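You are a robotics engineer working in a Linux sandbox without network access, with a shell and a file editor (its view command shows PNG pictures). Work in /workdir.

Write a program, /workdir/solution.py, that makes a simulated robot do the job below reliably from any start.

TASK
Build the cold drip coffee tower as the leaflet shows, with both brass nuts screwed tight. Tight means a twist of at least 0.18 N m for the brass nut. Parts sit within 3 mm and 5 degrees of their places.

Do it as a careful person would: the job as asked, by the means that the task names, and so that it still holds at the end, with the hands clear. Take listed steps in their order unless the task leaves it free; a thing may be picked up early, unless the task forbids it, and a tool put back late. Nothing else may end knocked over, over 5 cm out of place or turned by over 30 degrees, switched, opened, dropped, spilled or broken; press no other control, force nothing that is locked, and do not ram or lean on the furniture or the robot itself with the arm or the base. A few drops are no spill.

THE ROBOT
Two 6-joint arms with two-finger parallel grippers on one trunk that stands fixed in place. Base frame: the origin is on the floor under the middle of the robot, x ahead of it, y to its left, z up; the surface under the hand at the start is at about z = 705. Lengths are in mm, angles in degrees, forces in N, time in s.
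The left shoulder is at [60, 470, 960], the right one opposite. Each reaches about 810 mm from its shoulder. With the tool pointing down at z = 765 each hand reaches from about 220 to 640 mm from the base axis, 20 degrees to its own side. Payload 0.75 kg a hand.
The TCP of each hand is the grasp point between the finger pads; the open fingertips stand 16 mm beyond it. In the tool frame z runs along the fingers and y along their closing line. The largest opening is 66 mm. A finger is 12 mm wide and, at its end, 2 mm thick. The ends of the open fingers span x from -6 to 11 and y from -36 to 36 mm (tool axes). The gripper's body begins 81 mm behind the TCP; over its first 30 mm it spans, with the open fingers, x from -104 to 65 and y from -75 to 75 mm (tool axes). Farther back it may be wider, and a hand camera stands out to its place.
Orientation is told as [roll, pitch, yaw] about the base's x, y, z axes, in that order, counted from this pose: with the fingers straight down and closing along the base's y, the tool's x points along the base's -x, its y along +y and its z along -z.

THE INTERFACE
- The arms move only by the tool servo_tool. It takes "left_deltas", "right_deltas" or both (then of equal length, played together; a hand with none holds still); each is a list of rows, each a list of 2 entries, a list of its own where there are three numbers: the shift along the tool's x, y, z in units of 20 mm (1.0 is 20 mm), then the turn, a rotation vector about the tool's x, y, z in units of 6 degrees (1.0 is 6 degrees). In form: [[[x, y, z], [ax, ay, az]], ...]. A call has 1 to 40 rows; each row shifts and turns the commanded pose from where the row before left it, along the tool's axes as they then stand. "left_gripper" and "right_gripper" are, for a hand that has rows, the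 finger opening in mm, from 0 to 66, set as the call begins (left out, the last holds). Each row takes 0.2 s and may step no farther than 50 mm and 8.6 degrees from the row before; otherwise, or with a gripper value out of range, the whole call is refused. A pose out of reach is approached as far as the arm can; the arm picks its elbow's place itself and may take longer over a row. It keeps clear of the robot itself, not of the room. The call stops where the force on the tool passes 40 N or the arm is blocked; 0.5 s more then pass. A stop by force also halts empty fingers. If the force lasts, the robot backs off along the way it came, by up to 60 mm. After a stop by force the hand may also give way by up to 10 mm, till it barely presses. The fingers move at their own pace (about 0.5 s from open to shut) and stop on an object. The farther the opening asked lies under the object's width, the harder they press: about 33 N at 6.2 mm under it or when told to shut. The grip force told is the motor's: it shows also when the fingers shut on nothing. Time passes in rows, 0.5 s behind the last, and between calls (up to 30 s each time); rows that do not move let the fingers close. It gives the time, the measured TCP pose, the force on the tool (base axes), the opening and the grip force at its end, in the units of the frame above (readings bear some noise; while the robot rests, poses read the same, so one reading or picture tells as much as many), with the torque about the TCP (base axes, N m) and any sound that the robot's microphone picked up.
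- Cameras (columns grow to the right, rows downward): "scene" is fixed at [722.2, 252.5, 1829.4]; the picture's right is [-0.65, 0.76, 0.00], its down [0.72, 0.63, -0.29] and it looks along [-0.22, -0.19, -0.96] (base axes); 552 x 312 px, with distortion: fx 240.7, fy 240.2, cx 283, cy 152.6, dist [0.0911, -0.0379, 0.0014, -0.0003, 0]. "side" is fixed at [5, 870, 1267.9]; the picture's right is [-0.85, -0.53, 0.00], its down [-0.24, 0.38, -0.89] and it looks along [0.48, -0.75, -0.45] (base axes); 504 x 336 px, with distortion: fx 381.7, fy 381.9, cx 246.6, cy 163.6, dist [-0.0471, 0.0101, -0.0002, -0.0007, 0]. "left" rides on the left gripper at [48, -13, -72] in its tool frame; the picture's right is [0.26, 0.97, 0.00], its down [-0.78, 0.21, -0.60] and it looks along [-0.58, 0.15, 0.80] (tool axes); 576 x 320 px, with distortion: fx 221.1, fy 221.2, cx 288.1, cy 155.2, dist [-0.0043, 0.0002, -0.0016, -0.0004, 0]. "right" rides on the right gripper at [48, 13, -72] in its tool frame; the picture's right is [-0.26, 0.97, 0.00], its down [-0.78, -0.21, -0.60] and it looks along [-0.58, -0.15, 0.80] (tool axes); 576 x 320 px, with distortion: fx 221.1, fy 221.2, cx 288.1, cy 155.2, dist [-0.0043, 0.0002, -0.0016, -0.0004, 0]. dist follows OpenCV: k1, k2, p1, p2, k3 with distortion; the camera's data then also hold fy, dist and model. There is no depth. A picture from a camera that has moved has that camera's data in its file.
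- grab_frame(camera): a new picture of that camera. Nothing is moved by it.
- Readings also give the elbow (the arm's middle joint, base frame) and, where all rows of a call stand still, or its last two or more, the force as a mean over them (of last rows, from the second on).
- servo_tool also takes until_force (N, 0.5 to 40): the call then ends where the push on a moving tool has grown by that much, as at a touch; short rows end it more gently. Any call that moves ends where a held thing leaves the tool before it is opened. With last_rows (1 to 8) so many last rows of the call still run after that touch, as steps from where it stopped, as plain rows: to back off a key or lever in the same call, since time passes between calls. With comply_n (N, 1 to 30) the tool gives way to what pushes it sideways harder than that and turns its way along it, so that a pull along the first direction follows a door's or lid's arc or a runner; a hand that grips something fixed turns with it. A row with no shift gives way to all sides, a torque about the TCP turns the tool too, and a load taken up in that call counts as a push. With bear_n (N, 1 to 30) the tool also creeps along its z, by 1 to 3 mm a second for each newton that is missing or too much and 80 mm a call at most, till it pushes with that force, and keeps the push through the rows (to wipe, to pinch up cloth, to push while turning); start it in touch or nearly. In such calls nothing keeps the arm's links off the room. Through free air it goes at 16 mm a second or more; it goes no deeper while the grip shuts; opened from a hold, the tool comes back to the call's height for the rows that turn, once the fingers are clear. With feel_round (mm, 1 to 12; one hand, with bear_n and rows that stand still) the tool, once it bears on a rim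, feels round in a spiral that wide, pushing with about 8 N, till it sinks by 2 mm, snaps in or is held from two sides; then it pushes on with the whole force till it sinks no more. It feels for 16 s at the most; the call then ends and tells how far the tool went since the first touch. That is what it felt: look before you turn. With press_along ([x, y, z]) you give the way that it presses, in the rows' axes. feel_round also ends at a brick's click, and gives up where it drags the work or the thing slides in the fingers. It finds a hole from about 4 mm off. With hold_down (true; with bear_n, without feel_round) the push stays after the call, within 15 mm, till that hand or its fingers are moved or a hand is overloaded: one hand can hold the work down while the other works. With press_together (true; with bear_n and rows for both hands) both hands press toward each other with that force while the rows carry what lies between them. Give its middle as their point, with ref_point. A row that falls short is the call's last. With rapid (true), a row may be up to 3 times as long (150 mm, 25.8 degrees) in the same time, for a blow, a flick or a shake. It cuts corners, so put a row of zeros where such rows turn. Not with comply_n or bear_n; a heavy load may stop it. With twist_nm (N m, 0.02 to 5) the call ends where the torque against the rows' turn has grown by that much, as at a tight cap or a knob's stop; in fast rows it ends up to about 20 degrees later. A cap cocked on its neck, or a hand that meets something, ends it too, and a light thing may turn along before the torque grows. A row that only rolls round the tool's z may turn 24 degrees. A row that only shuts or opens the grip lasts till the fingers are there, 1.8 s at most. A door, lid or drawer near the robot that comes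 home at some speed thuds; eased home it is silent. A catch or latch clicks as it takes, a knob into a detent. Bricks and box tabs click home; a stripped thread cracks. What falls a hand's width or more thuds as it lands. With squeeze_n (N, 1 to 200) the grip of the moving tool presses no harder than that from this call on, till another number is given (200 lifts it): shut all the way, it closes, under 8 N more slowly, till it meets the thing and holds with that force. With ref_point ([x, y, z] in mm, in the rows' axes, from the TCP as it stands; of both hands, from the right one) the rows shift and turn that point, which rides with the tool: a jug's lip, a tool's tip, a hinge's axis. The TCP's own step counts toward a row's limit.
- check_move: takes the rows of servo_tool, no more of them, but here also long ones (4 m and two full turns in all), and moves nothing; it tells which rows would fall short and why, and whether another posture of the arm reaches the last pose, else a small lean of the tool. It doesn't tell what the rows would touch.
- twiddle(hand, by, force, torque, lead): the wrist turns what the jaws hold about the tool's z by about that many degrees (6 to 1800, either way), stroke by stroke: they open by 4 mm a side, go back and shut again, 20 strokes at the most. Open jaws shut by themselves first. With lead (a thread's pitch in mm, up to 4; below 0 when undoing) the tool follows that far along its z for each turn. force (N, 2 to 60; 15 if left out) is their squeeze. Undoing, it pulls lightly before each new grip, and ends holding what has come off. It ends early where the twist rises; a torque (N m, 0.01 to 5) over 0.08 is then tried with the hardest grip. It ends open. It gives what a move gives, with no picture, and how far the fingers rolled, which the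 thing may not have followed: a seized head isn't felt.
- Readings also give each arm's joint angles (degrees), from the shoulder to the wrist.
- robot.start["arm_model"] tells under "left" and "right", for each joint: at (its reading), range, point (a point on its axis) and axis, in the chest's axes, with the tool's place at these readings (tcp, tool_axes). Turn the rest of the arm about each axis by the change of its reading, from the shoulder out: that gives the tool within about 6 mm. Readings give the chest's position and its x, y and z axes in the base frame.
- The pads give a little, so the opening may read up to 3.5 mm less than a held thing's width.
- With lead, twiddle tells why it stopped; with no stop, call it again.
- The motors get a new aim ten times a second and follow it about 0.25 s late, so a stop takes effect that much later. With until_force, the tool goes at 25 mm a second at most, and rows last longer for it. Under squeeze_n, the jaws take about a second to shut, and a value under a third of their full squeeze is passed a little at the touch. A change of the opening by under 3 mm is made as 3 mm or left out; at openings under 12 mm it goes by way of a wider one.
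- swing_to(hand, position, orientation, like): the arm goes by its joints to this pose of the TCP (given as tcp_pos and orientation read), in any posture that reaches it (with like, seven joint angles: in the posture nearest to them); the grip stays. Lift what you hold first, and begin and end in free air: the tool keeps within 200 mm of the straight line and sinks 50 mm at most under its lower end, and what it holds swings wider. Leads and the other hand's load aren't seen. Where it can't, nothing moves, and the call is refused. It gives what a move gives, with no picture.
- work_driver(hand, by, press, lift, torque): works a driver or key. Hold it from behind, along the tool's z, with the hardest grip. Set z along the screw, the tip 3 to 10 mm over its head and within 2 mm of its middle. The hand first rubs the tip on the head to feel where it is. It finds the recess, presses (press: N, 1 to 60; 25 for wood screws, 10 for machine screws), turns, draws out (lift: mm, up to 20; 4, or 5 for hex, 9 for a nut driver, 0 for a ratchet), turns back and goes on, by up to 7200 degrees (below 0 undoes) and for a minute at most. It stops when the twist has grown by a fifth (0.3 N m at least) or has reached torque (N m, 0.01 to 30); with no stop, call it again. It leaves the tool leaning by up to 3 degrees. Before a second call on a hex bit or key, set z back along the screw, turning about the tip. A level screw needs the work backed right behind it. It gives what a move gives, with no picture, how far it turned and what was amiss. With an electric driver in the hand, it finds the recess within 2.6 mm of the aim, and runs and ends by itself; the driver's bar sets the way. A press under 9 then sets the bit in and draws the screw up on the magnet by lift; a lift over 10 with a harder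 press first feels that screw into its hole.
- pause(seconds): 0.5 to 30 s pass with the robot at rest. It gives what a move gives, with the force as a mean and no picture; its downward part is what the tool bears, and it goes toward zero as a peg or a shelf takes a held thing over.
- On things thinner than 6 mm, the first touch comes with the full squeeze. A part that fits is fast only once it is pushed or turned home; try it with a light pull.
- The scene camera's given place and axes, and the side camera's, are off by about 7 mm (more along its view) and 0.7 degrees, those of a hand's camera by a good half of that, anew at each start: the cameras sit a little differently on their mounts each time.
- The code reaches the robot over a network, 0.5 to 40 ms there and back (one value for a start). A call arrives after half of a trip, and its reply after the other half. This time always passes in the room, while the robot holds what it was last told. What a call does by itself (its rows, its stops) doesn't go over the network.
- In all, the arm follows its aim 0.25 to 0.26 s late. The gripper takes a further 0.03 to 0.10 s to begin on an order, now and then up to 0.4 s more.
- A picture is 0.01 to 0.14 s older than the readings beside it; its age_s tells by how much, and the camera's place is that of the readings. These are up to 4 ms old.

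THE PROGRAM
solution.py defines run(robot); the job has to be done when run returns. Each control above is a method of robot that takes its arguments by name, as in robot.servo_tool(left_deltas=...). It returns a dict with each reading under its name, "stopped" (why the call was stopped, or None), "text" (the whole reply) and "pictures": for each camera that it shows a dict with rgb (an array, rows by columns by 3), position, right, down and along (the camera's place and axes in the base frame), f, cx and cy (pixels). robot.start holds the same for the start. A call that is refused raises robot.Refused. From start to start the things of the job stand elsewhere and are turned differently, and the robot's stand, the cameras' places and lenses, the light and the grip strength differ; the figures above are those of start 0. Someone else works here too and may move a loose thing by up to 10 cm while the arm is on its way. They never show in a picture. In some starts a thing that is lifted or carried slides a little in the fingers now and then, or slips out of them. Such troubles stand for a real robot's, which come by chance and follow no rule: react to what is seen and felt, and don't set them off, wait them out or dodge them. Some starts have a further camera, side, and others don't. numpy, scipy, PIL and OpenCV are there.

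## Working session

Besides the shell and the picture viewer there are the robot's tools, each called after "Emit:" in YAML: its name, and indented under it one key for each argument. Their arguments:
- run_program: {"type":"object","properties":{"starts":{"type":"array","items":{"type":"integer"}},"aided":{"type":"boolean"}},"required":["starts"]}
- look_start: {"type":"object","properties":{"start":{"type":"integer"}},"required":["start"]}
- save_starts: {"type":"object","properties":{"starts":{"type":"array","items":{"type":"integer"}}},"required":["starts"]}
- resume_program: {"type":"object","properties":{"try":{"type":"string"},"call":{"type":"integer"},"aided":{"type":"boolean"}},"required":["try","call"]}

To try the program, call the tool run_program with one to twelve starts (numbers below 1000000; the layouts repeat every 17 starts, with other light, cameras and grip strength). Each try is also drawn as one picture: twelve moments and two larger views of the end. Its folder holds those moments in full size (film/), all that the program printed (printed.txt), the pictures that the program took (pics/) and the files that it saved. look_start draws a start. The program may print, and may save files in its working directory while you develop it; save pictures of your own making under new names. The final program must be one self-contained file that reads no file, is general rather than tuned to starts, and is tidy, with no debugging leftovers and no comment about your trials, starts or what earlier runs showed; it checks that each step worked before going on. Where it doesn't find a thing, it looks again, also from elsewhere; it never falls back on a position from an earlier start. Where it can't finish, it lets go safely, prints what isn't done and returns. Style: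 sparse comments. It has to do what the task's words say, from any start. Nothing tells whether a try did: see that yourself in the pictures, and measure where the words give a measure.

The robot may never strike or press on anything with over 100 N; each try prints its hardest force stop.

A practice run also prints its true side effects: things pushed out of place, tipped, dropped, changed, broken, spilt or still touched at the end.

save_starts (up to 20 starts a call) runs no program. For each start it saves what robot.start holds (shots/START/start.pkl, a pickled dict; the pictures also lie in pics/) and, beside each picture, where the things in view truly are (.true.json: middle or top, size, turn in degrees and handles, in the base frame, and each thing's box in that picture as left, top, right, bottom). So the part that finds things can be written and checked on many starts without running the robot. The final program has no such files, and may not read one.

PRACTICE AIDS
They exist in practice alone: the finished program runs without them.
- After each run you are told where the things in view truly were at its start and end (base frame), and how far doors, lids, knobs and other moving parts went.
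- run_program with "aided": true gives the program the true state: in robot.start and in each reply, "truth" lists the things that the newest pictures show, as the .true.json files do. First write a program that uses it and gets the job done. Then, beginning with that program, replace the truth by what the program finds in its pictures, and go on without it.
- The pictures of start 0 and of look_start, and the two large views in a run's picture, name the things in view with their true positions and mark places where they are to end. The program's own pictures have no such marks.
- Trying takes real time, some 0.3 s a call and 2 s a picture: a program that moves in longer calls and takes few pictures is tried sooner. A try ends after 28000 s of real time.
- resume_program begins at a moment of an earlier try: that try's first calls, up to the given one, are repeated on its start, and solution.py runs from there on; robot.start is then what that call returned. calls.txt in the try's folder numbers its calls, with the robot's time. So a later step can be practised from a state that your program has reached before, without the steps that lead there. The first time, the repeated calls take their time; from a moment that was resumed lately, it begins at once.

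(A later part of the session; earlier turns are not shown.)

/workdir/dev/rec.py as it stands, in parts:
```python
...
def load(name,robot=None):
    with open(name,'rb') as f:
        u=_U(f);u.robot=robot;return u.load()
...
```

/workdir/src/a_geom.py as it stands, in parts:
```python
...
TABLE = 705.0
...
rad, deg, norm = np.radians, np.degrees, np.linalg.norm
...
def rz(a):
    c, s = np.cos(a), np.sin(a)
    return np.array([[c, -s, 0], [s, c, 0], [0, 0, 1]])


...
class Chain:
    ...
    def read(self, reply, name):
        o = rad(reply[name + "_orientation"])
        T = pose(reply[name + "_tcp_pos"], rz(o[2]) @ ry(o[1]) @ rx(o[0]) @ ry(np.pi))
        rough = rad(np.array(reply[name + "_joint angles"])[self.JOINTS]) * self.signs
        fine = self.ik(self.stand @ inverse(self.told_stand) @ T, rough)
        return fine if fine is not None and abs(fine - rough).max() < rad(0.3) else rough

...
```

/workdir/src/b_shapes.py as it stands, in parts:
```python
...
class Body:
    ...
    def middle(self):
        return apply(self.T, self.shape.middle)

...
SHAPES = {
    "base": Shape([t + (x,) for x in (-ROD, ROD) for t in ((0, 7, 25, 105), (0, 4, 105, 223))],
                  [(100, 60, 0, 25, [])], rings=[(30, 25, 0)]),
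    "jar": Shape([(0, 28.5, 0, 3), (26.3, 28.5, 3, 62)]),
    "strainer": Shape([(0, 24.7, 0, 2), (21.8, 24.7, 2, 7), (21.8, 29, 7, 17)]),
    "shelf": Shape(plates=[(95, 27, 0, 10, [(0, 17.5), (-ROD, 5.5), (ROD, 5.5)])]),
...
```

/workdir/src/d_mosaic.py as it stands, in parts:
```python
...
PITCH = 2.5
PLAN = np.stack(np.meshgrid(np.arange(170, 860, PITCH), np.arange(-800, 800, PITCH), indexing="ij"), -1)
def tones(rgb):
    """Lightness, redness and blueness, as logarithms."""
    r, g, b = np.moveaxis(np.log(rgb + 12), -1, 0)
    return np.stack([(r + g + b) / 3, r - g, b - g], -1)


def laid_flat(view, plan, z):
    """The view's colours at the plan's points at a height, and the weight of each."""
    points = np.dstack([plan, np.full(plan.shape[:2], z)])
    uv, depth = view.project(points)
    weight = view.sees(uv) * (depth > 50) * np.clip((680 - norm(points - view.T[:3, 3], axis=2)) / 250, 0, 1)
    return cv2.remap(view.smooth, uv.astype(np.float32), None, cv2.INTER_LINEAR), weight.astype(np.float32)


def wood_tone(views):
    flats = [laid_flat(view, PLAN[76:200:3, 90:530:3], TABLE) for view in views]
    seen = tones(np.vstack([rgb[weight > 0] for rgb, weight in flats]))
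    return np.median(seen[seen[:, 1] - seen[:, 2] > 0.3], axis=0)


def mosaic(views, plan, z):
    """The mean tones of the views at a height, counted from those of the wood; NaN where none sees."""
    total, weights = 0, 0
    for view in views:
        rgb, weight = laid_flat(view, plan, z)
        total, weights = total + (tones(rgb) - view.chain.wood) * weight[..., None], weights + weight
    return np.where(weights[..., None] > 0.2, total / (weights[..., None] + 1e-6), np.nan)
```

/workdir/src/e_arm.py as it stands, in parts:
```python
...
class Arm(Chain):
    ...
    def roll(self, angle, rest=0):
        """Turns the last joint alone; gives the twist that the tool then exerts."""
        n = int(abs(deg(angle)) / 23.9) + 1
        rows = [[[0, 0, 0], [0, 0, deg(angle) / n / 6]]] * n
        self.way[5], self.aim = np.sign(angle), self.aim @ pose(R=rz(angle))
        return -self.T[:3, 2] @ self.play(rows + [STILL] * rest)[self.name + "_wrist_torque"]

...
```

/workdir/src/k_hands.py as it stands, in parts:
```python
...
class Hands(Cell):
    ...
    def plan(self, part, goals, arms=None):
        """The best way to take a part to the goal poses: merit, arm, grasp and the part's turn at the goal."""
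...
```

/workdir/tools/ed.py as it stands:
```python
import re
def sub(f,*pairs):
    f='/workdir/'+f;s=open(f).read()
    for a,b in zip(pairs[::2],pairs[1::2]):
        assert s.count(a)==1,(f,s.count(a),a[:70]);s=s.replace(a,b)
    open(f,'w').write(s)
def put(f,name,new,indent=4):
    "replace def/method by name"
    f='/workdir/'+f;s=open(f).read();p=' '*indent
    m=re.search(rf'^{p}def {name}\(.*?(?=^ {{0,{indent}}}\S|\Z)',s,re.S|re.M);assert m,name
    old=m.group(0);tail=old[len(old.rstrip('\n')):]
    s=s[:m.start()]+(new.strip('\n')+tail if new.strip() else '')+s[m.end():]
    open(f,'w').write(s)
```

```bash
cd /workdir && cat >> src/d_mosaic.py <<'E'


# kind: tones in the mosaic, radius of the spot it makes there, heights at which to look for it
LOOKS = {"board": ([(-0.06, -0.31, 0.37), (0.3, -0.25, 0.25)], 0, [9]), "base": ([(-0.09, -0.06, 0.17)], 0, [25]),
         "shelf": ([(-0.06, -0.07, 0.17)], 0, [17]), "tank": ([(0.04, -0.48, 0.59)], 27, [33]),
         "cup": ([(0, -0.59, 0.07)], 26, [33]), "lid": ([(-0.75, -0.28, 0.3)], 26, [17]),
         "spreader": ([(0.46, -0.29, 0.33)], 26, [17]), "strainer": ([(0.05, -0.28, 0.31)], 26, [17]),
         "filter": ([(0.1, -0.26, 0.31)], 22, [9]), "sleeve": ([(-0.27, -0.02, -0.36)], 9, [60, 14]),
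         "nut": ([(-0.25, -0.06, -0.41)], 13, [17]), "valve": ([(-0.2, -0.02, -0.3)], 6, [95, 12]),
         "jar": ([(-0.11, 0.05, -0.09)], 26, [33])}
TONE_SPREAD = np.array([0.16, 0.06, 0.055])


def likeness(image, kind):
    return np.nan_to_num(np.max([1 / (1 + (((image - tone) / TONE_SPREAD) ** 2).sum(-1) / 6) ** 2
                                 for tone in LOOKS[kind][0]], axis=0)).astype(np.float32)


def spot_map(image, kind):
    """How much each place looks like a round spot of the kind's tones."""
    r = LOOKS[kind][1] / PITCH
    image = np.float32(np.nan_to_num(image))
    inner, outer = cv2.GaussianBlur(image, (0, 0), 0.35 * r), cv2.GaussianBlur(image, (0, 0), 0.15 * r)
    steps = [np.round((1.3 * r + 1) * rz(a)[:2, 0]).astype(int) for a in np.arange(16) * np.pi / 8]
    contrast = np.sort([(((np.roll(outer, step, (0, 1)) - inner) / TONE_SPREAD) ** 2).sum(2) for step in steps], axis=0)
    return likeness(inner, kind) * (contrast / (contrast + 1.5))[2:7].mean(0), np.zeros(image.shape[:2])


def plate_map(image, kind):
    """How well the kind's rectangle covers its tones at each place, and at which turn."""
    dx, dy = SHAPES[kind].plates[0][:2]
    half = int(np.hypot(dx, dy) / PITCH) + 8
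    grid = np.dstack(np.mgrid[-half:half + 1, -half:half + 1]) * PITCH
    like, turns, maps = likeness(image, kind), rad(np.arange(0, 180, 4)), []
    for turn in turns:
        beyond = (abs(grid @ rz(turn)[:2, :2]) - [dx, dy]).max(2)
        inside, rim = beyond < 0, abs(beyond - 8) < 6
        maps.append(cv2.filter2D(like, -1, np.float32(inside / inside.sum() - 0.8 * rim / rim.sum()),
                                 borderType=cv2.BORDER_CONSTANT))
    return np.max(maps, axis=0), turns[np.argmax(maps, axis=0)]


def proposals(kind, plan, image_at, count):
    """The likeliest places for a kind, each with its strength and turn."""
    strength, turn = np.zeros((2, *plan.shape[:2]))
    for height in LOOKS[kind][2]:
        new, turn = (spot_map if LOOKS[kind][1] else plate_map)(image_at(TABLE + height), kind)
        strength = np.maximum(strength, new)
    for _ in range(count):
        k = np.unravel_index(strength.argmax(), strength.shape)
        yield plan[k], strength[k], turn[k]
        strength[norm(plan - plan[k], axis=2) < (20 if LOOKS[kind][1] else SHAPES[kind].plates[0][1] * 1.2)] = 0
E
cat > /tmp/a.py <<'E'
exec(open('tools/load.py').read())
import functools
for s in map(int,sys.argv[1:]):
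    cell=load(f'ck/cal{s}.pkl');B=load(f'ck/true{s}.pkl');t0=time.time()
    for a in cell.arms:a.wood=wood_tone([v for v in cell.views if v.chain is a])
    at=functools.cache(lambda z:mosaic(cell.views,PLAN,z));o=f'{s:2d}'
    for k in LOOKS:
        P=list(proposals(k,PLAN,at,12));o+=f' {k[:3]}'
        for b in B:
            if b.kind==k:
                d=[norm(p[0]-b.middle[:2]) for p in P];i=np.argmin(d)
                o+=(f' {i}' if d[i]<12 else f' {i}!{d[i]:.0f}')+f'/{P[i][1]*100:.0f}'
    print(o,f'{time.time()-t0:.0f}s',flush=True)
E
(python /tmp/a.py 0 2 4 6 8 10 12 14 16 > /tmp/o1 & python /tmp/a.py 1 3 5 7 9 11 13 15 > /tmp/o2; wait); cat /tmp/o1 /tmp/o2
```

```text
 0 boa 0/74 1/51 bas 0/63 she 0/72 1/70 tan 0/92 cup 0/80 lid 0/94 spr 0/84 str 9!30/60 fil 4/67 sle 2/74 0/95 nut 1/90 0/94 val 0/91 jar 0/72 7s
 2 boa 0/62 1/51 bas 1/58 she 9/47 0/68 tan 1/26 cup 0/76 lid 0/66 spr 0/73 str 0/64 fil 8/56 sle 0/86 1/86 nut 0/90 1/59 val 0/95 jar 3/69 7s
 4 boa 0/65 1/56 bas 1/51 she 1/66 0/72 tan 0/67 cup 0/91 lid 2!14/45 spr 0/87 str 2/70 fil 4!135/72 sle 0/89 1/87 nut 0/97 1/91 val 0/93 jar 6!13/66 7s
 6 boa 0/74 1/44 bas 0/49 she 0/72 2/58 tan 0/72 cup 0/83 lid 0/89 spr 0/89 str 8/65 fil 0!183/79 sle 1/84 0/90 nut 1/75 0/95 val 0/87 jar 11!32/55 7s
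 8 boa 0/76 1/47 bas 0/57 she 0/71 2/60 tan 6/52 cup 0/87 lid 0/94 spr 0/84 str 1/68 fil 9/60 sle 3/86 0/90 nut 1/92 0/93 val 3/83 jar 7!14/50 7s
10 boa 0/80 1/47 bas 0/53 she 1/59 0/69 tan 0/95 cup 1/37 lid 0/96 spr 0/89 str 5/63 fil 0/75 sle 0/90 1/86 nut 1/88 0/98 val 0/91 jar 10!48/53 7s
12 boa 0/64 2/37 bas 0/51 she 1/61 2/58 tan 0/80 cup 0/87 lid 5!18/28 spr 0/89 str 5/65 fil 0!117/78 sle 1/80 4/64 nut 1/66 0/80 val 2/72 jar 3!18/68 7s
14 boa 0/62 1/52 bas 0/52 she 0/74 1/72 tan 1/39 cup 0/70 lid 0/86 spr 0/62 str 9/69 fil 6!138/67 sle 2/80 3/64 nut 0/91 1/68 val 0/91 jar 10!14/50 7s
16 boa 0/71 1/56 bas 0/61 she 0/73 2/70 tan 0/79 cup 0/66 lid 0/84 spr 0/81 str 1/71 fil 6/63 sle 1/89 0/94 nut 1/50 0/92 val 2/82 jar 2/62 7s
 1 boa 0/65 1/47 bas 0/52 she 1/67 0/68 tan 7/39 cup 0/74 lid 0/84 spr 0/85 str 3/71 fil 7/67 sle 0/96 1/78 nut 0/79 1/75 val 1/81 jar 7!16/56 7s
 3 boa 0/73 1/50 bas 1/55 she 0/76 1/74 tan 0/41 cup 1/54 lid 0!14/87 spr 0/87 str 0/71 fil 7/62 sle 0/93 1/92 nut 0/95 1/70 val 0/83 jar 1!13/74 7s
 5 boa 0/72 1/54 bas 0/63 she 2/64 0/74 tan 0/62 cup 0/89 lid 0/85 spr 0/83 str 0/72 fil 6/61 sle 1/88 0/94 nut 1/96 0/96 val 0/85 jar 8/52 7s
 7 boa 0/73 1/51 bas 0/64 she 2/63 0/71 tan 0/76 cup 0/76 lid 0/78 spr 0/77 str 1/72 fil 5/69 sle 1/86 0/94 nut 0/97 1/51 val 0/88 jar 11/52 7s
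 9 boa 0/75 1/49 bas 0/54 she 6/48 0/68 tan 0/92 cup 0/88 lid 0/93 spr 0/84 str 7/66 fil 0/80 sle 2/87 0/94 nut 1/66 0/91 val 0/88 jar 2!14/68 7s
11 boa 0/78 1/50 bas 0/55 she 0/73 1/70 tan 0/91 cup 0/86 lid 0/95 spr 0/86 str 7/64 fil 1/79 sle 1/90 0/93 nut 1/97 0/98 val 0/95 jar 2!15/63 6s
13 boa 0/64 1/51 bas 0/57 she 0/73 1/71 tan 0/74 cup 0/91 lid 0!13/92 spr 0/79 str 2/64 fil 3/64 sle 0/95 1/91 nut 1/92 0/97 val 0/95 jar 5!27/71 7s
15 boa 0/73 1/51 bas 0/62 she 2/69 1/69 tan 0/74 cup 0/89 lid 0/72 spr 0/83 str 0/85 fil 1/66 sle 1/90 0/94 nut 1/50 0/91 val 0/87 jar 11!691/57 7s
```

```bash
cd /workdir && python - <<'E'
exec(open('/workdir/tools/ed.py').read())
f='src/d_mosaic.py'
put(f,'mosaic','''
def mosaic(views, plan, z):
    """The views laid over each other at a height: tones, counted from the wood's, and edge directions."""
    total, weights = np.zeros((*plan.shape[:2], 5), np.float32), np.zeros(plan.shape[:2], np.float32)
    for view in views:
        rgb, weight = laid_flat(view, plan, z)
        image = tones(rgb) - view.chain.wood
        dx, dy = (cv2.Sobel(image, -1, k, 1 - k, scale=1 / 8) / TONE_SPREAD for k in (0, 1))
        xx, xy, yy = (dx * dx).sum(2), (dx * dy).sum(2), (dy * dy).sum(2)
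        total += np.dstack([image, np.dstack([xx - yy, 2 * xy]) / (xx + yy + 0.15)[..., None]]) * weight[..., None]
        weights += weight
    return np.where(weights[..., None] > 0.2, total / (weights[..., None] + 1e-6), np.nan)
''',0)
put(f,'spot_map','''
def spot_map(image, kind):
    """How much each place looks like a round spot of the kind's tones, and how much like its tones alone."""
    r = LOOKS[kind][1] / PITCH
    image = np.nan_to_num(image[..., :3])
    inner, outer = cv2.GaussianBlur(image, (0, 0), 0.35 * r), cv2.GaussianBlur(image, (0, 0), 0.15 * r)
    steps = [np.round((1.3 * r + 1) * rz(a)[:2, 0]).astype(int) for a in np.arange(16) * np.pi / 8]
    contrast = np.sort([(((np.roll(outer, step, (0, 1)) - inner) / TONE_SPREAD) ** 2).sum(2) for step in steps], axis=0)
    like = likeness(inner, kind)
    return like * (contrast / (contrast + 1.5))[2:7].mean(0), like


def ring_map(image, radius):
    """How well edges run round each place at this radius."""
    x, y = np.mgrid[-15:16, -15:16] * PITCH
    band, twice = np.exp(-0.5 * ((np.hypot(x, y) - radius) / 1.5) ** 2), 2 * np.arctan2(y, x)
    return sum(cv2.filter2D(np.nan_to_num(image[..., k]), -1, np.float32(band * wave / band.sum()))
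               for k, wave in ((3, np.cos(twice)), (4, np.sin(twice))))
''',0)
sub(f,'TONE_SPREAD = np.array([0.16, 0.06, 0.055])','TONE_SPREAD = np.float32([0.16, 0.06, 0.055])','(image - tone)','(image[..., :3] - np.float32(tone))')
E
cat > /tmp/a.py <<'E'
exec(open('tools/load.py').read())
import functools
RINGS={'jar':(27.5,(62,71)),'cup':(26,(62,71)),'tank':(27.5,(71,80)),'filter':(23,(4,12)),'strainer':(27,(17,25)),'lid':(28,(12,17,25)),'spreader':(27,(17,25)),'nut':(13.5,(17,25))}
def pk(S,n=12):
    S=S.copy();o=[]
    for _ in range(n):
        k=np.unravel_index(S.argmax(),S.shape);o.append((PLAN[k],S[k]));S[norm(PLAN-PLAN[k],axis=2)<25]=0
    return o
for s in map(int,sys.argv[1:]):
    cell=load(f'ck/cal{s}.pkl');B=load(f'ck/true{s}.pkl');t0=time.time()
    for a in cell.arms:a.wood=wood_tone([v for v in cell.views if v.chain is a])
    at=functools.cache(lambda z:mosaic(cell.views,PLAN,z));o=f'{s:2d}'
    for k,(r,hs) in RINGS.items():
        sp,like=spot_map(at(705+LOOKS[k][2][0]),k);ring=np.max([ring_map(at(705+h),r) for h in hs],0).clip(0)
        o+=f' {k[:3]}'
        for S in(ring*like,ring*like**.5+.25*sp):
          P=pk(S)
          for b in B:
            if b.kind==k:
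                d=[norm(p[0]-b.middle[:2]) for p in P];i=np.argmin(d)
                o+=(f' {i}' if d[i]<12 else f' {i}!{d[i]:.0f}')
        o+=f'/{P[i][1]*100:.0f}:{P[2][1]*100:.0f}'
    print(o,f'{time.time()-t0:.0f}s',flush=True)
E
(python /tmp/a.py 0 2 4 6 8 10 12 14 16 > /tmp/o1 & python /tmp/a.py 1 3 5 7 9 11 13 15 > /tmp/o2; wait); cat /tmp/o1 /tmp/o2
```

```text
 0 jar 0 0/61:29 cup 0 0/87:9 tan 0 0/78:6 fil 0 0/91:39 str 0 0/72:51 lid 0 0/105:11 spr 0 0/101:33 nut 1 0 1 0/103:8 9s
 2 jar 0 0/69:41 cup 0 0/82:13 tan 0 0/52:5 fil 0 0/80:44 str 0 0/92:40 lid 0 0/87:16 spr 0 0/95:35 nut 0 1 0 1/55:42 8s
 4 jar 0 0/72:39 cup 0 0/89:10 tan 0 0/74:4 fil 0 0/88:47 str 0 0/83:50 lid 0 0/56:13 spr 0 0/94:30 nut 0 1 0 1/83:20 9s
 6 jar 0 0/54:33 cup 0!12 0!12/64:11 tan 0 0/80:25 fil 1 1/50:38 str 0 0/90:34 lid 0 0/102:17 spr 0 0/108:34 nut 1 0 1 0/102:33 9s
 8 jar 0 0/55:33 cup 0 0/52:13 tan 0 0/71:16 fil 0 0/85:48 str 0 0/92:49 lid 0 0/99:16 spr 0 0/103:36 nut 1 0 1 0/105:31 9s
10 jar 0 0/44:26 cup 1!12 1!12/23:10 tan 0 0/87:7 fil 0 0/80:39 str 0 0/85:50 lid 0 0/105:13 spr 0 0/112:32 nut 1 0 1 0/100:43 8s
12 jar 0 0/69:30 cup 0 0/92:8 tan 0 0/79:22 fil 0 0/74:40 str 0 0/87:51 lid 1!13 0/34:19 spr 0 0/110:38 nut 1 0 1 0/97:29 8s
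14 jar 0 0/66:27 cup 0 0/79:9 tan 0 0/69:6 fil 0 0/81:57 str 0 0/92:51 lid 0 0/100:22 spr 0 0/73:29 nut 0 1 0 1/66:10 9s
16 jar 0 0/61:27 cup 0 0/76:10 tan 0 0/87:24 fil 0 0/90:47 str 0 0/94:55 lid 0 0/94:15 spr 0 0/97:31 nut 1 0 1 0/95:13 9s
 1 jar 0 0/70:24 cup 0 0/69:13 tan 0 0/57:22 fil 0 0/75:44 str 0 0/96:52 lid 0 0/80:17 spr 0 0/103:44 nut 0 1 0 1/86:9 9s
 3 jar 0 0/71:37 cup 0 0/68:8 tan 0 0/49:4 fil 0 0/87:50 str 0 0/98:47 lid 0 0/51:15 spr 0 0/95:33 nut 0 1 0 1/76:15 8s
 5 jar 0 0/65:31 cup 0 0/78:9 tan 0 0/69:4 fil 0 0/84:41 str 0 0/98:44 lid 0 0/95:15 spr 0 0/101:32 nut 1 0 1 0/99:12 9s
 7 jar 0 0/62:28 cup 0 0/77:10 tan 0 0/75:5 fil 0 0/88:55 str 0 0/95:54 lid 0 0/92:17 spr 0 0/96:39 nut 0 1 0 1/43:13 9s
 9 jar 0 0/58:29 cup 0 0/96:11 tan 1 0/36:20 fil 0 0/81:35 str 0 0/97:53 lid 0 0/101:16 spr 0 0/102:34 nut 1 0 1 0/99:19 9s
11 jar 0 0/58:37 cup 0 0/76:15 tan 0 0/82:7 fil 0 0/93:40 str 0 0/89:58 lid 0 0/107:17 spr 0 0/108:34 nut 1 0 1 0/100:30 8s
13 jar 0 0/64:39 cup 0 0/89:10 tan 0 0/81:24 fil 0 0/89:53 str 0 0/90:48 lid 0 0/61:18 spr 0 0/92:32 nut 1 0 1 0/98:20 9s
15 jar 0 0/55:34 cup 0 0/88:9 tan 0 0/73:5 fil 1 1/71:41 str 0 0/102:41 lid 0 0/84:13 spr 0 0/97:36 nut 1 0 1 0/87:16 9s
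```

```bash
cd /workdir; ls; wc -l src/*.py; cat mk.sh; cat src/a_geom.py src/b_shapes.py
```

```text
ck
dev
mk.sh
pics
runs
shots
solution.py
src
src_old3
src_old4
start0
tools
v
  191 src/a_geom.py
  175 src/b_shapes.py
  177 src/c_view.py
  129 src/d_fit.py
   76 src/d_locate.py
  100 src/d_mosaic.py
  194 src/e_arm.py
   68 src/f_room.py
  105 src/g_cell.py
   63 src/h_grasp.py
  115 src/k_hands.py
  354 src/m_tower.py
 1747 total
#!/bin/sh
# usage: mk.sh [dev files...]  -> solution.py
cd /workdir && cat src/[a-y]_*.py "$@" > solution.py && python -c "compile(open('solution.py').read(),'s','exec')"
"""Builds the cold drip coffee tower with two arms, guided by the hand cameras."""
import collections
import copy
import itertools

import cv2
import numpy as np
from scipy.sparse.csgraph import dijkstra
from scipy.spatial import ConvexHull
from scipy.spatial.distance import cdist

cv2.setNumThreads(1)

TABLE = 705.0
EX, EY, EZ = np.eye(3)
rad, deg, norm = np.radians, np.degrees, np.linalg.norm


class Trouble(Exception):
    """A step did not work."""


# ---------------------------------------------------------------- geometry

def unit(v):
    return v / np.maximum(norm(v, axis=-1, keepdims=True), 1e-12)


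def rot(vector):
    return cv2.Rodrigues(np.asarray(vector, float))[0]


def rotvec(R):
    v = np.array([R[2, 1] - R[1, 2], R[0, 2] - R[2, 0], R[1, 0] - R[0, 1]]) / 2
    sine, cosine = norm(v), (np.trace(R) - 1) / 2
    if cosine < -0.99:
        return cv2.Rodrigues(np.ascontiguousarray(R))[0].ravel()
    return v * np.arctan2(sine, cosine) / max(sine, 1e-12)


def rx(a):
    c, s = np.cos(a), np.sin(a)
    return np.array([[1, 0, 0], [0, c, -s], [0, s, c]])


def ry(a):
    c, s = np.cos(a), np.sin(a)
    return np.array([[c, 0, s], [0, 1, 0], [-s, 0, c]])


def rz(a):
    c, s = np.cos(a), np.sin(a)
    return np.array([[c, -s, 0], [s, c, 0], [0, 0, 1]])


def squared_up(R):
    u, _, v = np.linalg.svd(np.asarray(R, float))
    return u @ v


def pose(p=(0, 0, 0), R=np.eye(3)):
    T = np.eye(4)
    T[:3, :3], T[:3, 3] = R, p
    return T


def inverse(T):
    return pose(-T[:3, :3].T @ T[:3, 3], T[:3, :3].T)


def apply(T, points):
    return np.asarray(points, float) @ T[:3, :3].T + T[:3, 3]


def shifted(T, step):
    return pose(T[:3, 3] + step, T[:3, :3])


def nudged(T, x):
    """T shifted by x[:3] and turned about its own origin by x[3:], both in the outer axes."""
    return pose(T[:3, 3] + x[:3], rot(x[3:]) @ T[:3, :3])


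def difference(A, B):
    """The nudge that takes B to A."""
    return np.r_[A[:3, 3] - B[:3, 3], rotvec(A[:3, :3] @ B[:3, :3].T)]


def angle(a, b):
    return np.arccos(np.clip(unit(a) @ unit(b), -1, 1))


def turn_onto(a, b):
    axis = np.cross(a, b)
    if norm(axis) < 1e-9:
        axis = np.cross(a, EX if abs(a[0]) < 0.9 else EY)
    return rot(unit(axis) * angle(a, b))


def wrap(a):
    return (a + np.pi) % (2 * np.pi) - np.pi


def cross_matrices(v):
    o = np.zeros(len(v))
    return np.stack([o, -v[:, 2], v[:, 1], v[:, 2], o, -v[:, 0], -v[:, 1], v[:, 0], o], 1).reshape(-1, 3, 3)


def camera_pose(picture):
    return pose(picture["position"], squared_up(np.array([picture[k] for k in ("right", "down", "along")]).T))


# ---------------------------------------------------------------- kinematics

class Chain:
    """One arm's kinematics. Angles are radians, signed alike for both arms."""

    JOINTS = [0, 1, 3, 4, 5, 6]

    def __init__(self, start, name):
        model = start["arm_model"][name]
        chest = np.round(start["chest position"])
        points = np.array(model["point"])[self.JOINTS] + chest
        flip = np.sign(model["axis"][0][2])
        self.signs = np.array([flip, 1, 1, flip, 1, flip])
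        self.limits = rad(np.array(model["range"])[self.JOINTS])
        at = rad(np.array(model["at"])[self.JOINTS]) * self.signs
        tool = pose(model["tcp"] + chest, squared_up(np.array(model["tool_axes"]).T))
        self.told_stand = self.stand = pose(points[1])
        upper = (rz(at[0]) @ ry(at[1])).T @ (points[2] - points[1])
        self.upper, self.bend = norm(upper), np.arctan2(upper[0], upper[2])
        self.fore = norm(points[4] - points[2])
        self.hand = norm(tool[:3, 3] - points[4])
        self.told_mount = inverse(tool) @ camera_pose(start["pictures"][name])
        self.mount = self.told_mount.copy()
        self.offsets = np.zeros(6)

    @property
    def shoulder(self):
        return self.stand[:3, 3]

    def links(self, q):
        """Tool pose, joint axes and a point on each axis."""
        waist = self.stand[:3, :3] @ rz(q[0])
        elbow = self.shoulder + self.upper * waist @ ry(q[1] + self.bend)[:, 2]
        fore = waist @ ry(q[1] + q[2])
        wrist = elbow + self.fore * fore[:, 2]
        rolled = fore @ rz(q[3])
        R = rolled @ ry(q[4]) @ rz(q[5])
        axes = np.array([waist[:, 2], waist[:, 1], waist[:, 1], fore[:, 2], rolled[:, 1], R[:, 2]])
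        points = np.array([self.shoulder, self.shoulder, elbow, wrist, wrist, wrist])
        return pose(wrist + self.hand * R[:, 2], R), axes, points

    def fk(self, q):
        return self.links(q)[0]

    def jacobian(self, q, point=None):
        T, axes, points = self.links(q)
        return np.r_[np.cross(axes, (T[:3, 3] if point is None else point) - points).T, axes.T]

    def ik(self, T, near=None):
        """The elbow-up posture for a tool pose, or None out of reach."""
        w = (T[:3, 3] - self.hand * T[:3, 2] - self.shoulder) @ self.stand[:3, :3]
        d = norm(w)
        if not abs(self.upper - self.fore) + 1 < d < self.upper + self.fore - 0.01:
            return None
        q0, slope = np.arctan2(w[1], w[0]), np.arctan2(np.hypot(w[0], w[1]), w[2])
        upper = slope - np.arccos((self.upper ** 2 + d * d - self.fore ** 2) / (2 * self.upper * d))
        fore = slope + np.arccos((self.fore ** 2 + d * d - self.upper ** 2) / (2 * self.fore * d))
        M = (self.stand[:3, :3] @ rz(q0) @ ry(fore)).T @ T[:3, :3]
        q = np.array([q0, upper - self.bend, fore - upper + self.bend, np.arctan2(M[1, 2], M[0, 2]),
                      np.arccos(np.clip(M[2, 2], -1, 1)), np.arctan2(M[2, 1], -M[2, 0])])
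        if near is not None and abs(wrap(q[3] - near[3])) > np.pi / 2:
            q[3:] = wrap(q[3] + np.pi), -q[4], wrap(q[5] + np.pi)
        return q

    def slack(self, q):
        """How far the posture stays from the joint limits, the stretched elbow and the straight wrist."""
        told = q - self.offsets
        return min((told - self.limits[:, 0]).min(), (self.limits[:, 1] - told).min(),
                   q[2] - self.bend - rad(14), q[4] - rad(14), rad(115) - abs(q[3]))

    def read(self, reply, name):
        o = rad(reply[name + "_orientation"])
        T = pose(reply[name + "_tcp_pos"], rz(o[2]) @ ry(o[1]) @ rx(o[0]) @ ry(np.pi))
        rough = rad(np.array(reply[name + "_joint angles"])[self.JOINTS]) * self.signs
        fine = self.ik(self.stand @ inverse(self.told_stand) @ T, rough)
        return fine if fine is not None and abs(fine - rough).max() < rad(0.3) else rough

    def camera(self, told):
        return self.fk(told + self.offsets) @ self.mount


# ---------------------------------------------------------------- shapes

class Shape:
    """A rigid thing of upright tubes (r_in, r_out, z0, z1[, x]) and plates (dx, dy, z0, z1, holes as (x, r))."""

    def __init__(self, tubes=(), plates=(), wires=(), rings=()):
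        self.tubes = np.array([(*t, 0)[:5] for t in tubes], float).reshape(-1, 5)
        self.plates = plates
        rings = list(rings) + [(r, z, t[4]) for t in self.tubes for r in t[:2] for z in t[2:4] if r > 0]
        lines = list(wires)
        for dx, dy, z0, z1, holes in plates:
            rings += [(r, z, x) for x, r in holes for z in (z0, z1)]
            corners = itertools.product((-dx, dx), (-dy, dy), (z0, z1))
            lines += [(a, b) for a, b in itertools.combinations(corners, 2) if np.count_nonzero(np.subtract(a, b)) == 1]
        self.rings = [ring for ring in rings if rings.count(ring) == 1]
        pieces = []
        for r, z, x in self.rings:
            a = np.linspace(0, 2 * np.pi, int(max(24, r * 5)), endpoint=False)
            out = np.c_[np.cos(a), np.sin(a), 0 * a]
            pieces.append(np.c_[r * out + [x, 0, z], np.cross(EZ, out) * r * a[1]])
        pieces += [self.line(a, b) for a, b in lines]
        self.fixed = np.vstack(pieces)
        low, high = self.fixed[:, :3].min(0), self.fixed[:, :3].max(0)
        self.middle, self.height = (low + high) / 2, high[2]
        self.radius = norm(self.fixed[:, :3] - self.middle, axis=1).max()

    @staticmethod
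    def line(a, b):
        n = int(norm(np.subtract(b, a)) / 1.2) + 1
        step = np.subtract(b, a) / n
        return np.c_[a + step * (np.arange(n)[:, None] + 0.5), np.tile(step, (n, 1))]

    def edges(self, eye):
        """Points on the edges and outlines seen from the eye, each with the step to its neighbour."""
        pieces = [self.fixed]
        for _, r, z0, z1, x in self.tubes:
            away = np.hypot(eye[0] - x, eye[1])
            if away > r * 1.02:
                for a in np.arctan2(eye[1], eye[0] - x) + np.array([1, -1]) * np.arccos(r / away):
                    u, v = x + r * np.cos(a), r * np.sin(a)
                    pieces.append(self.line((u, v, z0), (u, v, z1)))
        both = np.vstack(pieces)
        return both[:, :3], both[:, 3:]

    def blocks(self, points, eye, skin=0.25):
        """Which of the straight ways from the points to the eye pass through the thing."""
        d = eye - points
        d = np.where(abs(d) < 1e-6, 1e-6, d)
        hit = np.zeros(len(points), bool)
        for r0, r1, z0, z1, x in self.tubes:
            t = np.clip((np.array([[z0 + skin], [z1 - skin]]) - points[:, 2]) / d[:, 2], 0, 1)
            p, a = points[:, :2] - [x, 0], (d[:, :2] ** 2).sum(1)
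            b, c = (p * d[:, :2]).sum(1), (p * p).sum(1)
            nearest = np.clip(-b / a, t.min(0), t.max(0))
            hit |= ((t[0] != t[1]) & ((a * nearest + 2 * b) * nearest + c < (r1 - skin) ** 2)
                    & (((a * t + 2 * b) * t + c).max(0) > (r0 + skin) ** 2))
        for dx, dy, z0, z1, holes in self.plates:
            box = np.array([[[skin - dx, skin - dy, z0 + skin]], [[dx - skin, dy - skin, z1 - skin]]])
            t = (box - points) / d
            t = np.clip([t.min(0).max(1), t.max(0).min(1)], 0, 1)
            inside = t[0] < t[1]
            ends = points[:, :2] + t[:, :, None] * d[:, :2]
            for x, r in holes:
                inside &= norm(ends - [x, 0], axis=2).max(0) > r + skin
            hit |= inside
        return hit

    def distance(self, points):
        x, y, z = points.T
        least = np.full(len(points), np.inf)
        for r0, r1, z0, z1, at in self.tubes:
            r = np.hypot(x - at, y)
            least = np.minimum(least, outside(np.maximum(r - r1, r0 - r) if r0 else r - r1, np.maximum(z0 - z, z - z1)))
        for dx, dy, z0, z1, holes in self.plates:
            flat = outside(abs(x) - dx, abs(y) - dy)
            for at, r in holes:
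                flat = np.maximum(flat, r - np.hypot(x - at, y))
            least = np.minimum(least, outside(flat, np.maximum(z0 - z, z - z1)))
        return least

    def balls(self):
        """Balls (x, y, z, r) that roughly make up the outside."""
        balls = [filled(-dx, dx, -dy, dy, z0, z1, 6) for dx, dy, z0, z1, _ in self.plates]
        for _, r, z0, z1, x in self.tubes:
            small = min(r, 5, (z1 - z0) / 2 + 1)
            turns = np.linspace(0, 2 * np.pi, int((r - small) * 0.8) + 1, endpoint=False)
            balls.append([(x + (r - small) * np.cos(a), (r - small) * np.sin(a), z, small)
                          for z in spread(z0, z1, small, 2.5) for a in turns])
        return np.vstack(balls)


class Hull:
    """A convex shape that only hides things."""

    def __init__(self, corners, skin=1.5):
        self.planes = ConvexHull(corners).equations - [0, 0, 0, skin]
        self.middle = np.mean(corners, axis=0)
        self.radius = norm(corners - self.middle, axis=1).max() + 2 * skin

    def blocks(self, points, eye):
        rate = (eye - points) @ self.planes[:, :3].T + 1e-9
        t = -(points @ self.planes[:, :3].T + self.planes[:, 3]) / rate
        return np.where(rate < 0, t, 0).max(1).clip(0) < np.where(rate > 0, t, 1).min(1).clip(max=1)


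def outside(a, b):
    return np.hypot(np.maximum(a, 0), np.maximum(b, 0)) + np.minimum(np.maximum(a, b), 0)


def spread(a, b, r, pitch=1.3):
    if b - a <= 2 * r:
        return [(a + b) / 2]
    return np.linspace(a + 0.9 * r, b - 0.9 * r, int((b - a - 1.8 * r) / (pitch * r)) + 2)


def filled(x0, x1, y0, y1, z0, z1, r):
    return np.array(list(itertools.product(spread(x0, x1, r), spread(y0, y1, r), spread(z0, z1, r), [r])))


class Body:
    """A shape at a pose."""

    def __init__(self, kind, T, shape=None):
        self.kind, self.shape, self.T = kind, shape or SHAPES[kind], T
        self.score, self.seen = 0.0, 0

    @property
    def middle(self):
        return apply(self.T, self.shape.middle)

    @property
    def tilt(self):
        return angle(self.T[:3, 2], EZ)

    def blocks(self, points, eye):
        d = eye - points
        t = np.clip(((self.middle - points) * d).sum(1) / (d * d).sum(1), 0, 1)
        near = norm(points + t[:, None] * d - self.middle, axis=1) < self.shape.radius
        if near.any():
            back = inverse(self.T)
            near[near] = self.shape.blocks(apply(back, points[near]), apply(back, eye))
        return near


ROD = 75.0
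SHAPES = {
    "base": Shape([t + (x,) for x in (-ROD, ROD) for t in ((0, 7, 25, 105), (0, 4, 105, 223))],
                  [(100, 60, 0, 25, [])], rings=[(30, 25, 0)]),
    "jar": Shape([(0, 28.5, 0, 3), (26.3, 28.5, 3, 62)]),
    "strainer": Shape([(0, 24.7, 0, 2), (21.8, 24.7, 2, 7), (21.8, 29, 7, 17)]),
    "shelf": Shape(plates=[(95, 27, 0, 10, [(0, 17.5), (-ROD, 5.5), (ROD, 5.5)])]),
    "cup": Shape([(3, 16.3, 0, 16), (3, 27, 16, 19.5), (24.7, 27, 19.5, 64)]),
    "filter": Shape([(0, 23, 0, 3), (0, 4, 3, 66)]),
    "spreader": Shape([(4.8, 23.3, 0, 6), (4.8, 27, 6, 15)]),
    "sleeve": Shape([(4.8, 9, 0, 84)]),
    "nut": Shape([(4.2, 8.3, 0, 5), (4.2, 14, 5, 16)]),
    "tank": Shape([(4, 16.3, 0, 14), (4, 28.5, 14, 17), (26.2, 28.5, 17, 74)]),
    "valve": Shape([(0, 4, 0, 22), (0, 7, 22, 26), (0, 3.5, 26, 79.5), (0, 6.5, 79.5, 100)]),
    "lid": Shape([(7.4, 24.8, 0, 5.7), (7.4, 28.5, 5.7, 15)]),
    "board": Shape(plates=[(122.5, 170, 0, 9, [])]),
}


FINGER_EDGES = np.array([[(13.01, 11.32, -7.11), (8.99, 2.95, 12.47)], [(8.39, 0.16, 15.86), (0.16, 0.07, 15.56)],
                         [(-3.11, 0.46, 11.17), (-10.16, 2.38, -8.98)]])


def finger_pieces(opening):
    tip = [(x, y, 16) for x in (-1.5, 9) for y in (0, 2.5)]
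    mid = [(x, y, -33) for x in (-19, 18) for y in (6, 22)]
    bump = [(x, y, z) for x, z in ((17, -33), (26, -42), (26, -52), (-24, -52), (-19, -33)) for y in (6, 26)]
    root = [(x, y, z) for x in (-24, 19) for y in (6, 26) for z in (-52, -81)]
    return [(np.array(p, float) + [0, opening / 2, 0]) * [1, side, 1] for side in (1, -1) for p in (tip + mid, bump, root)]
```

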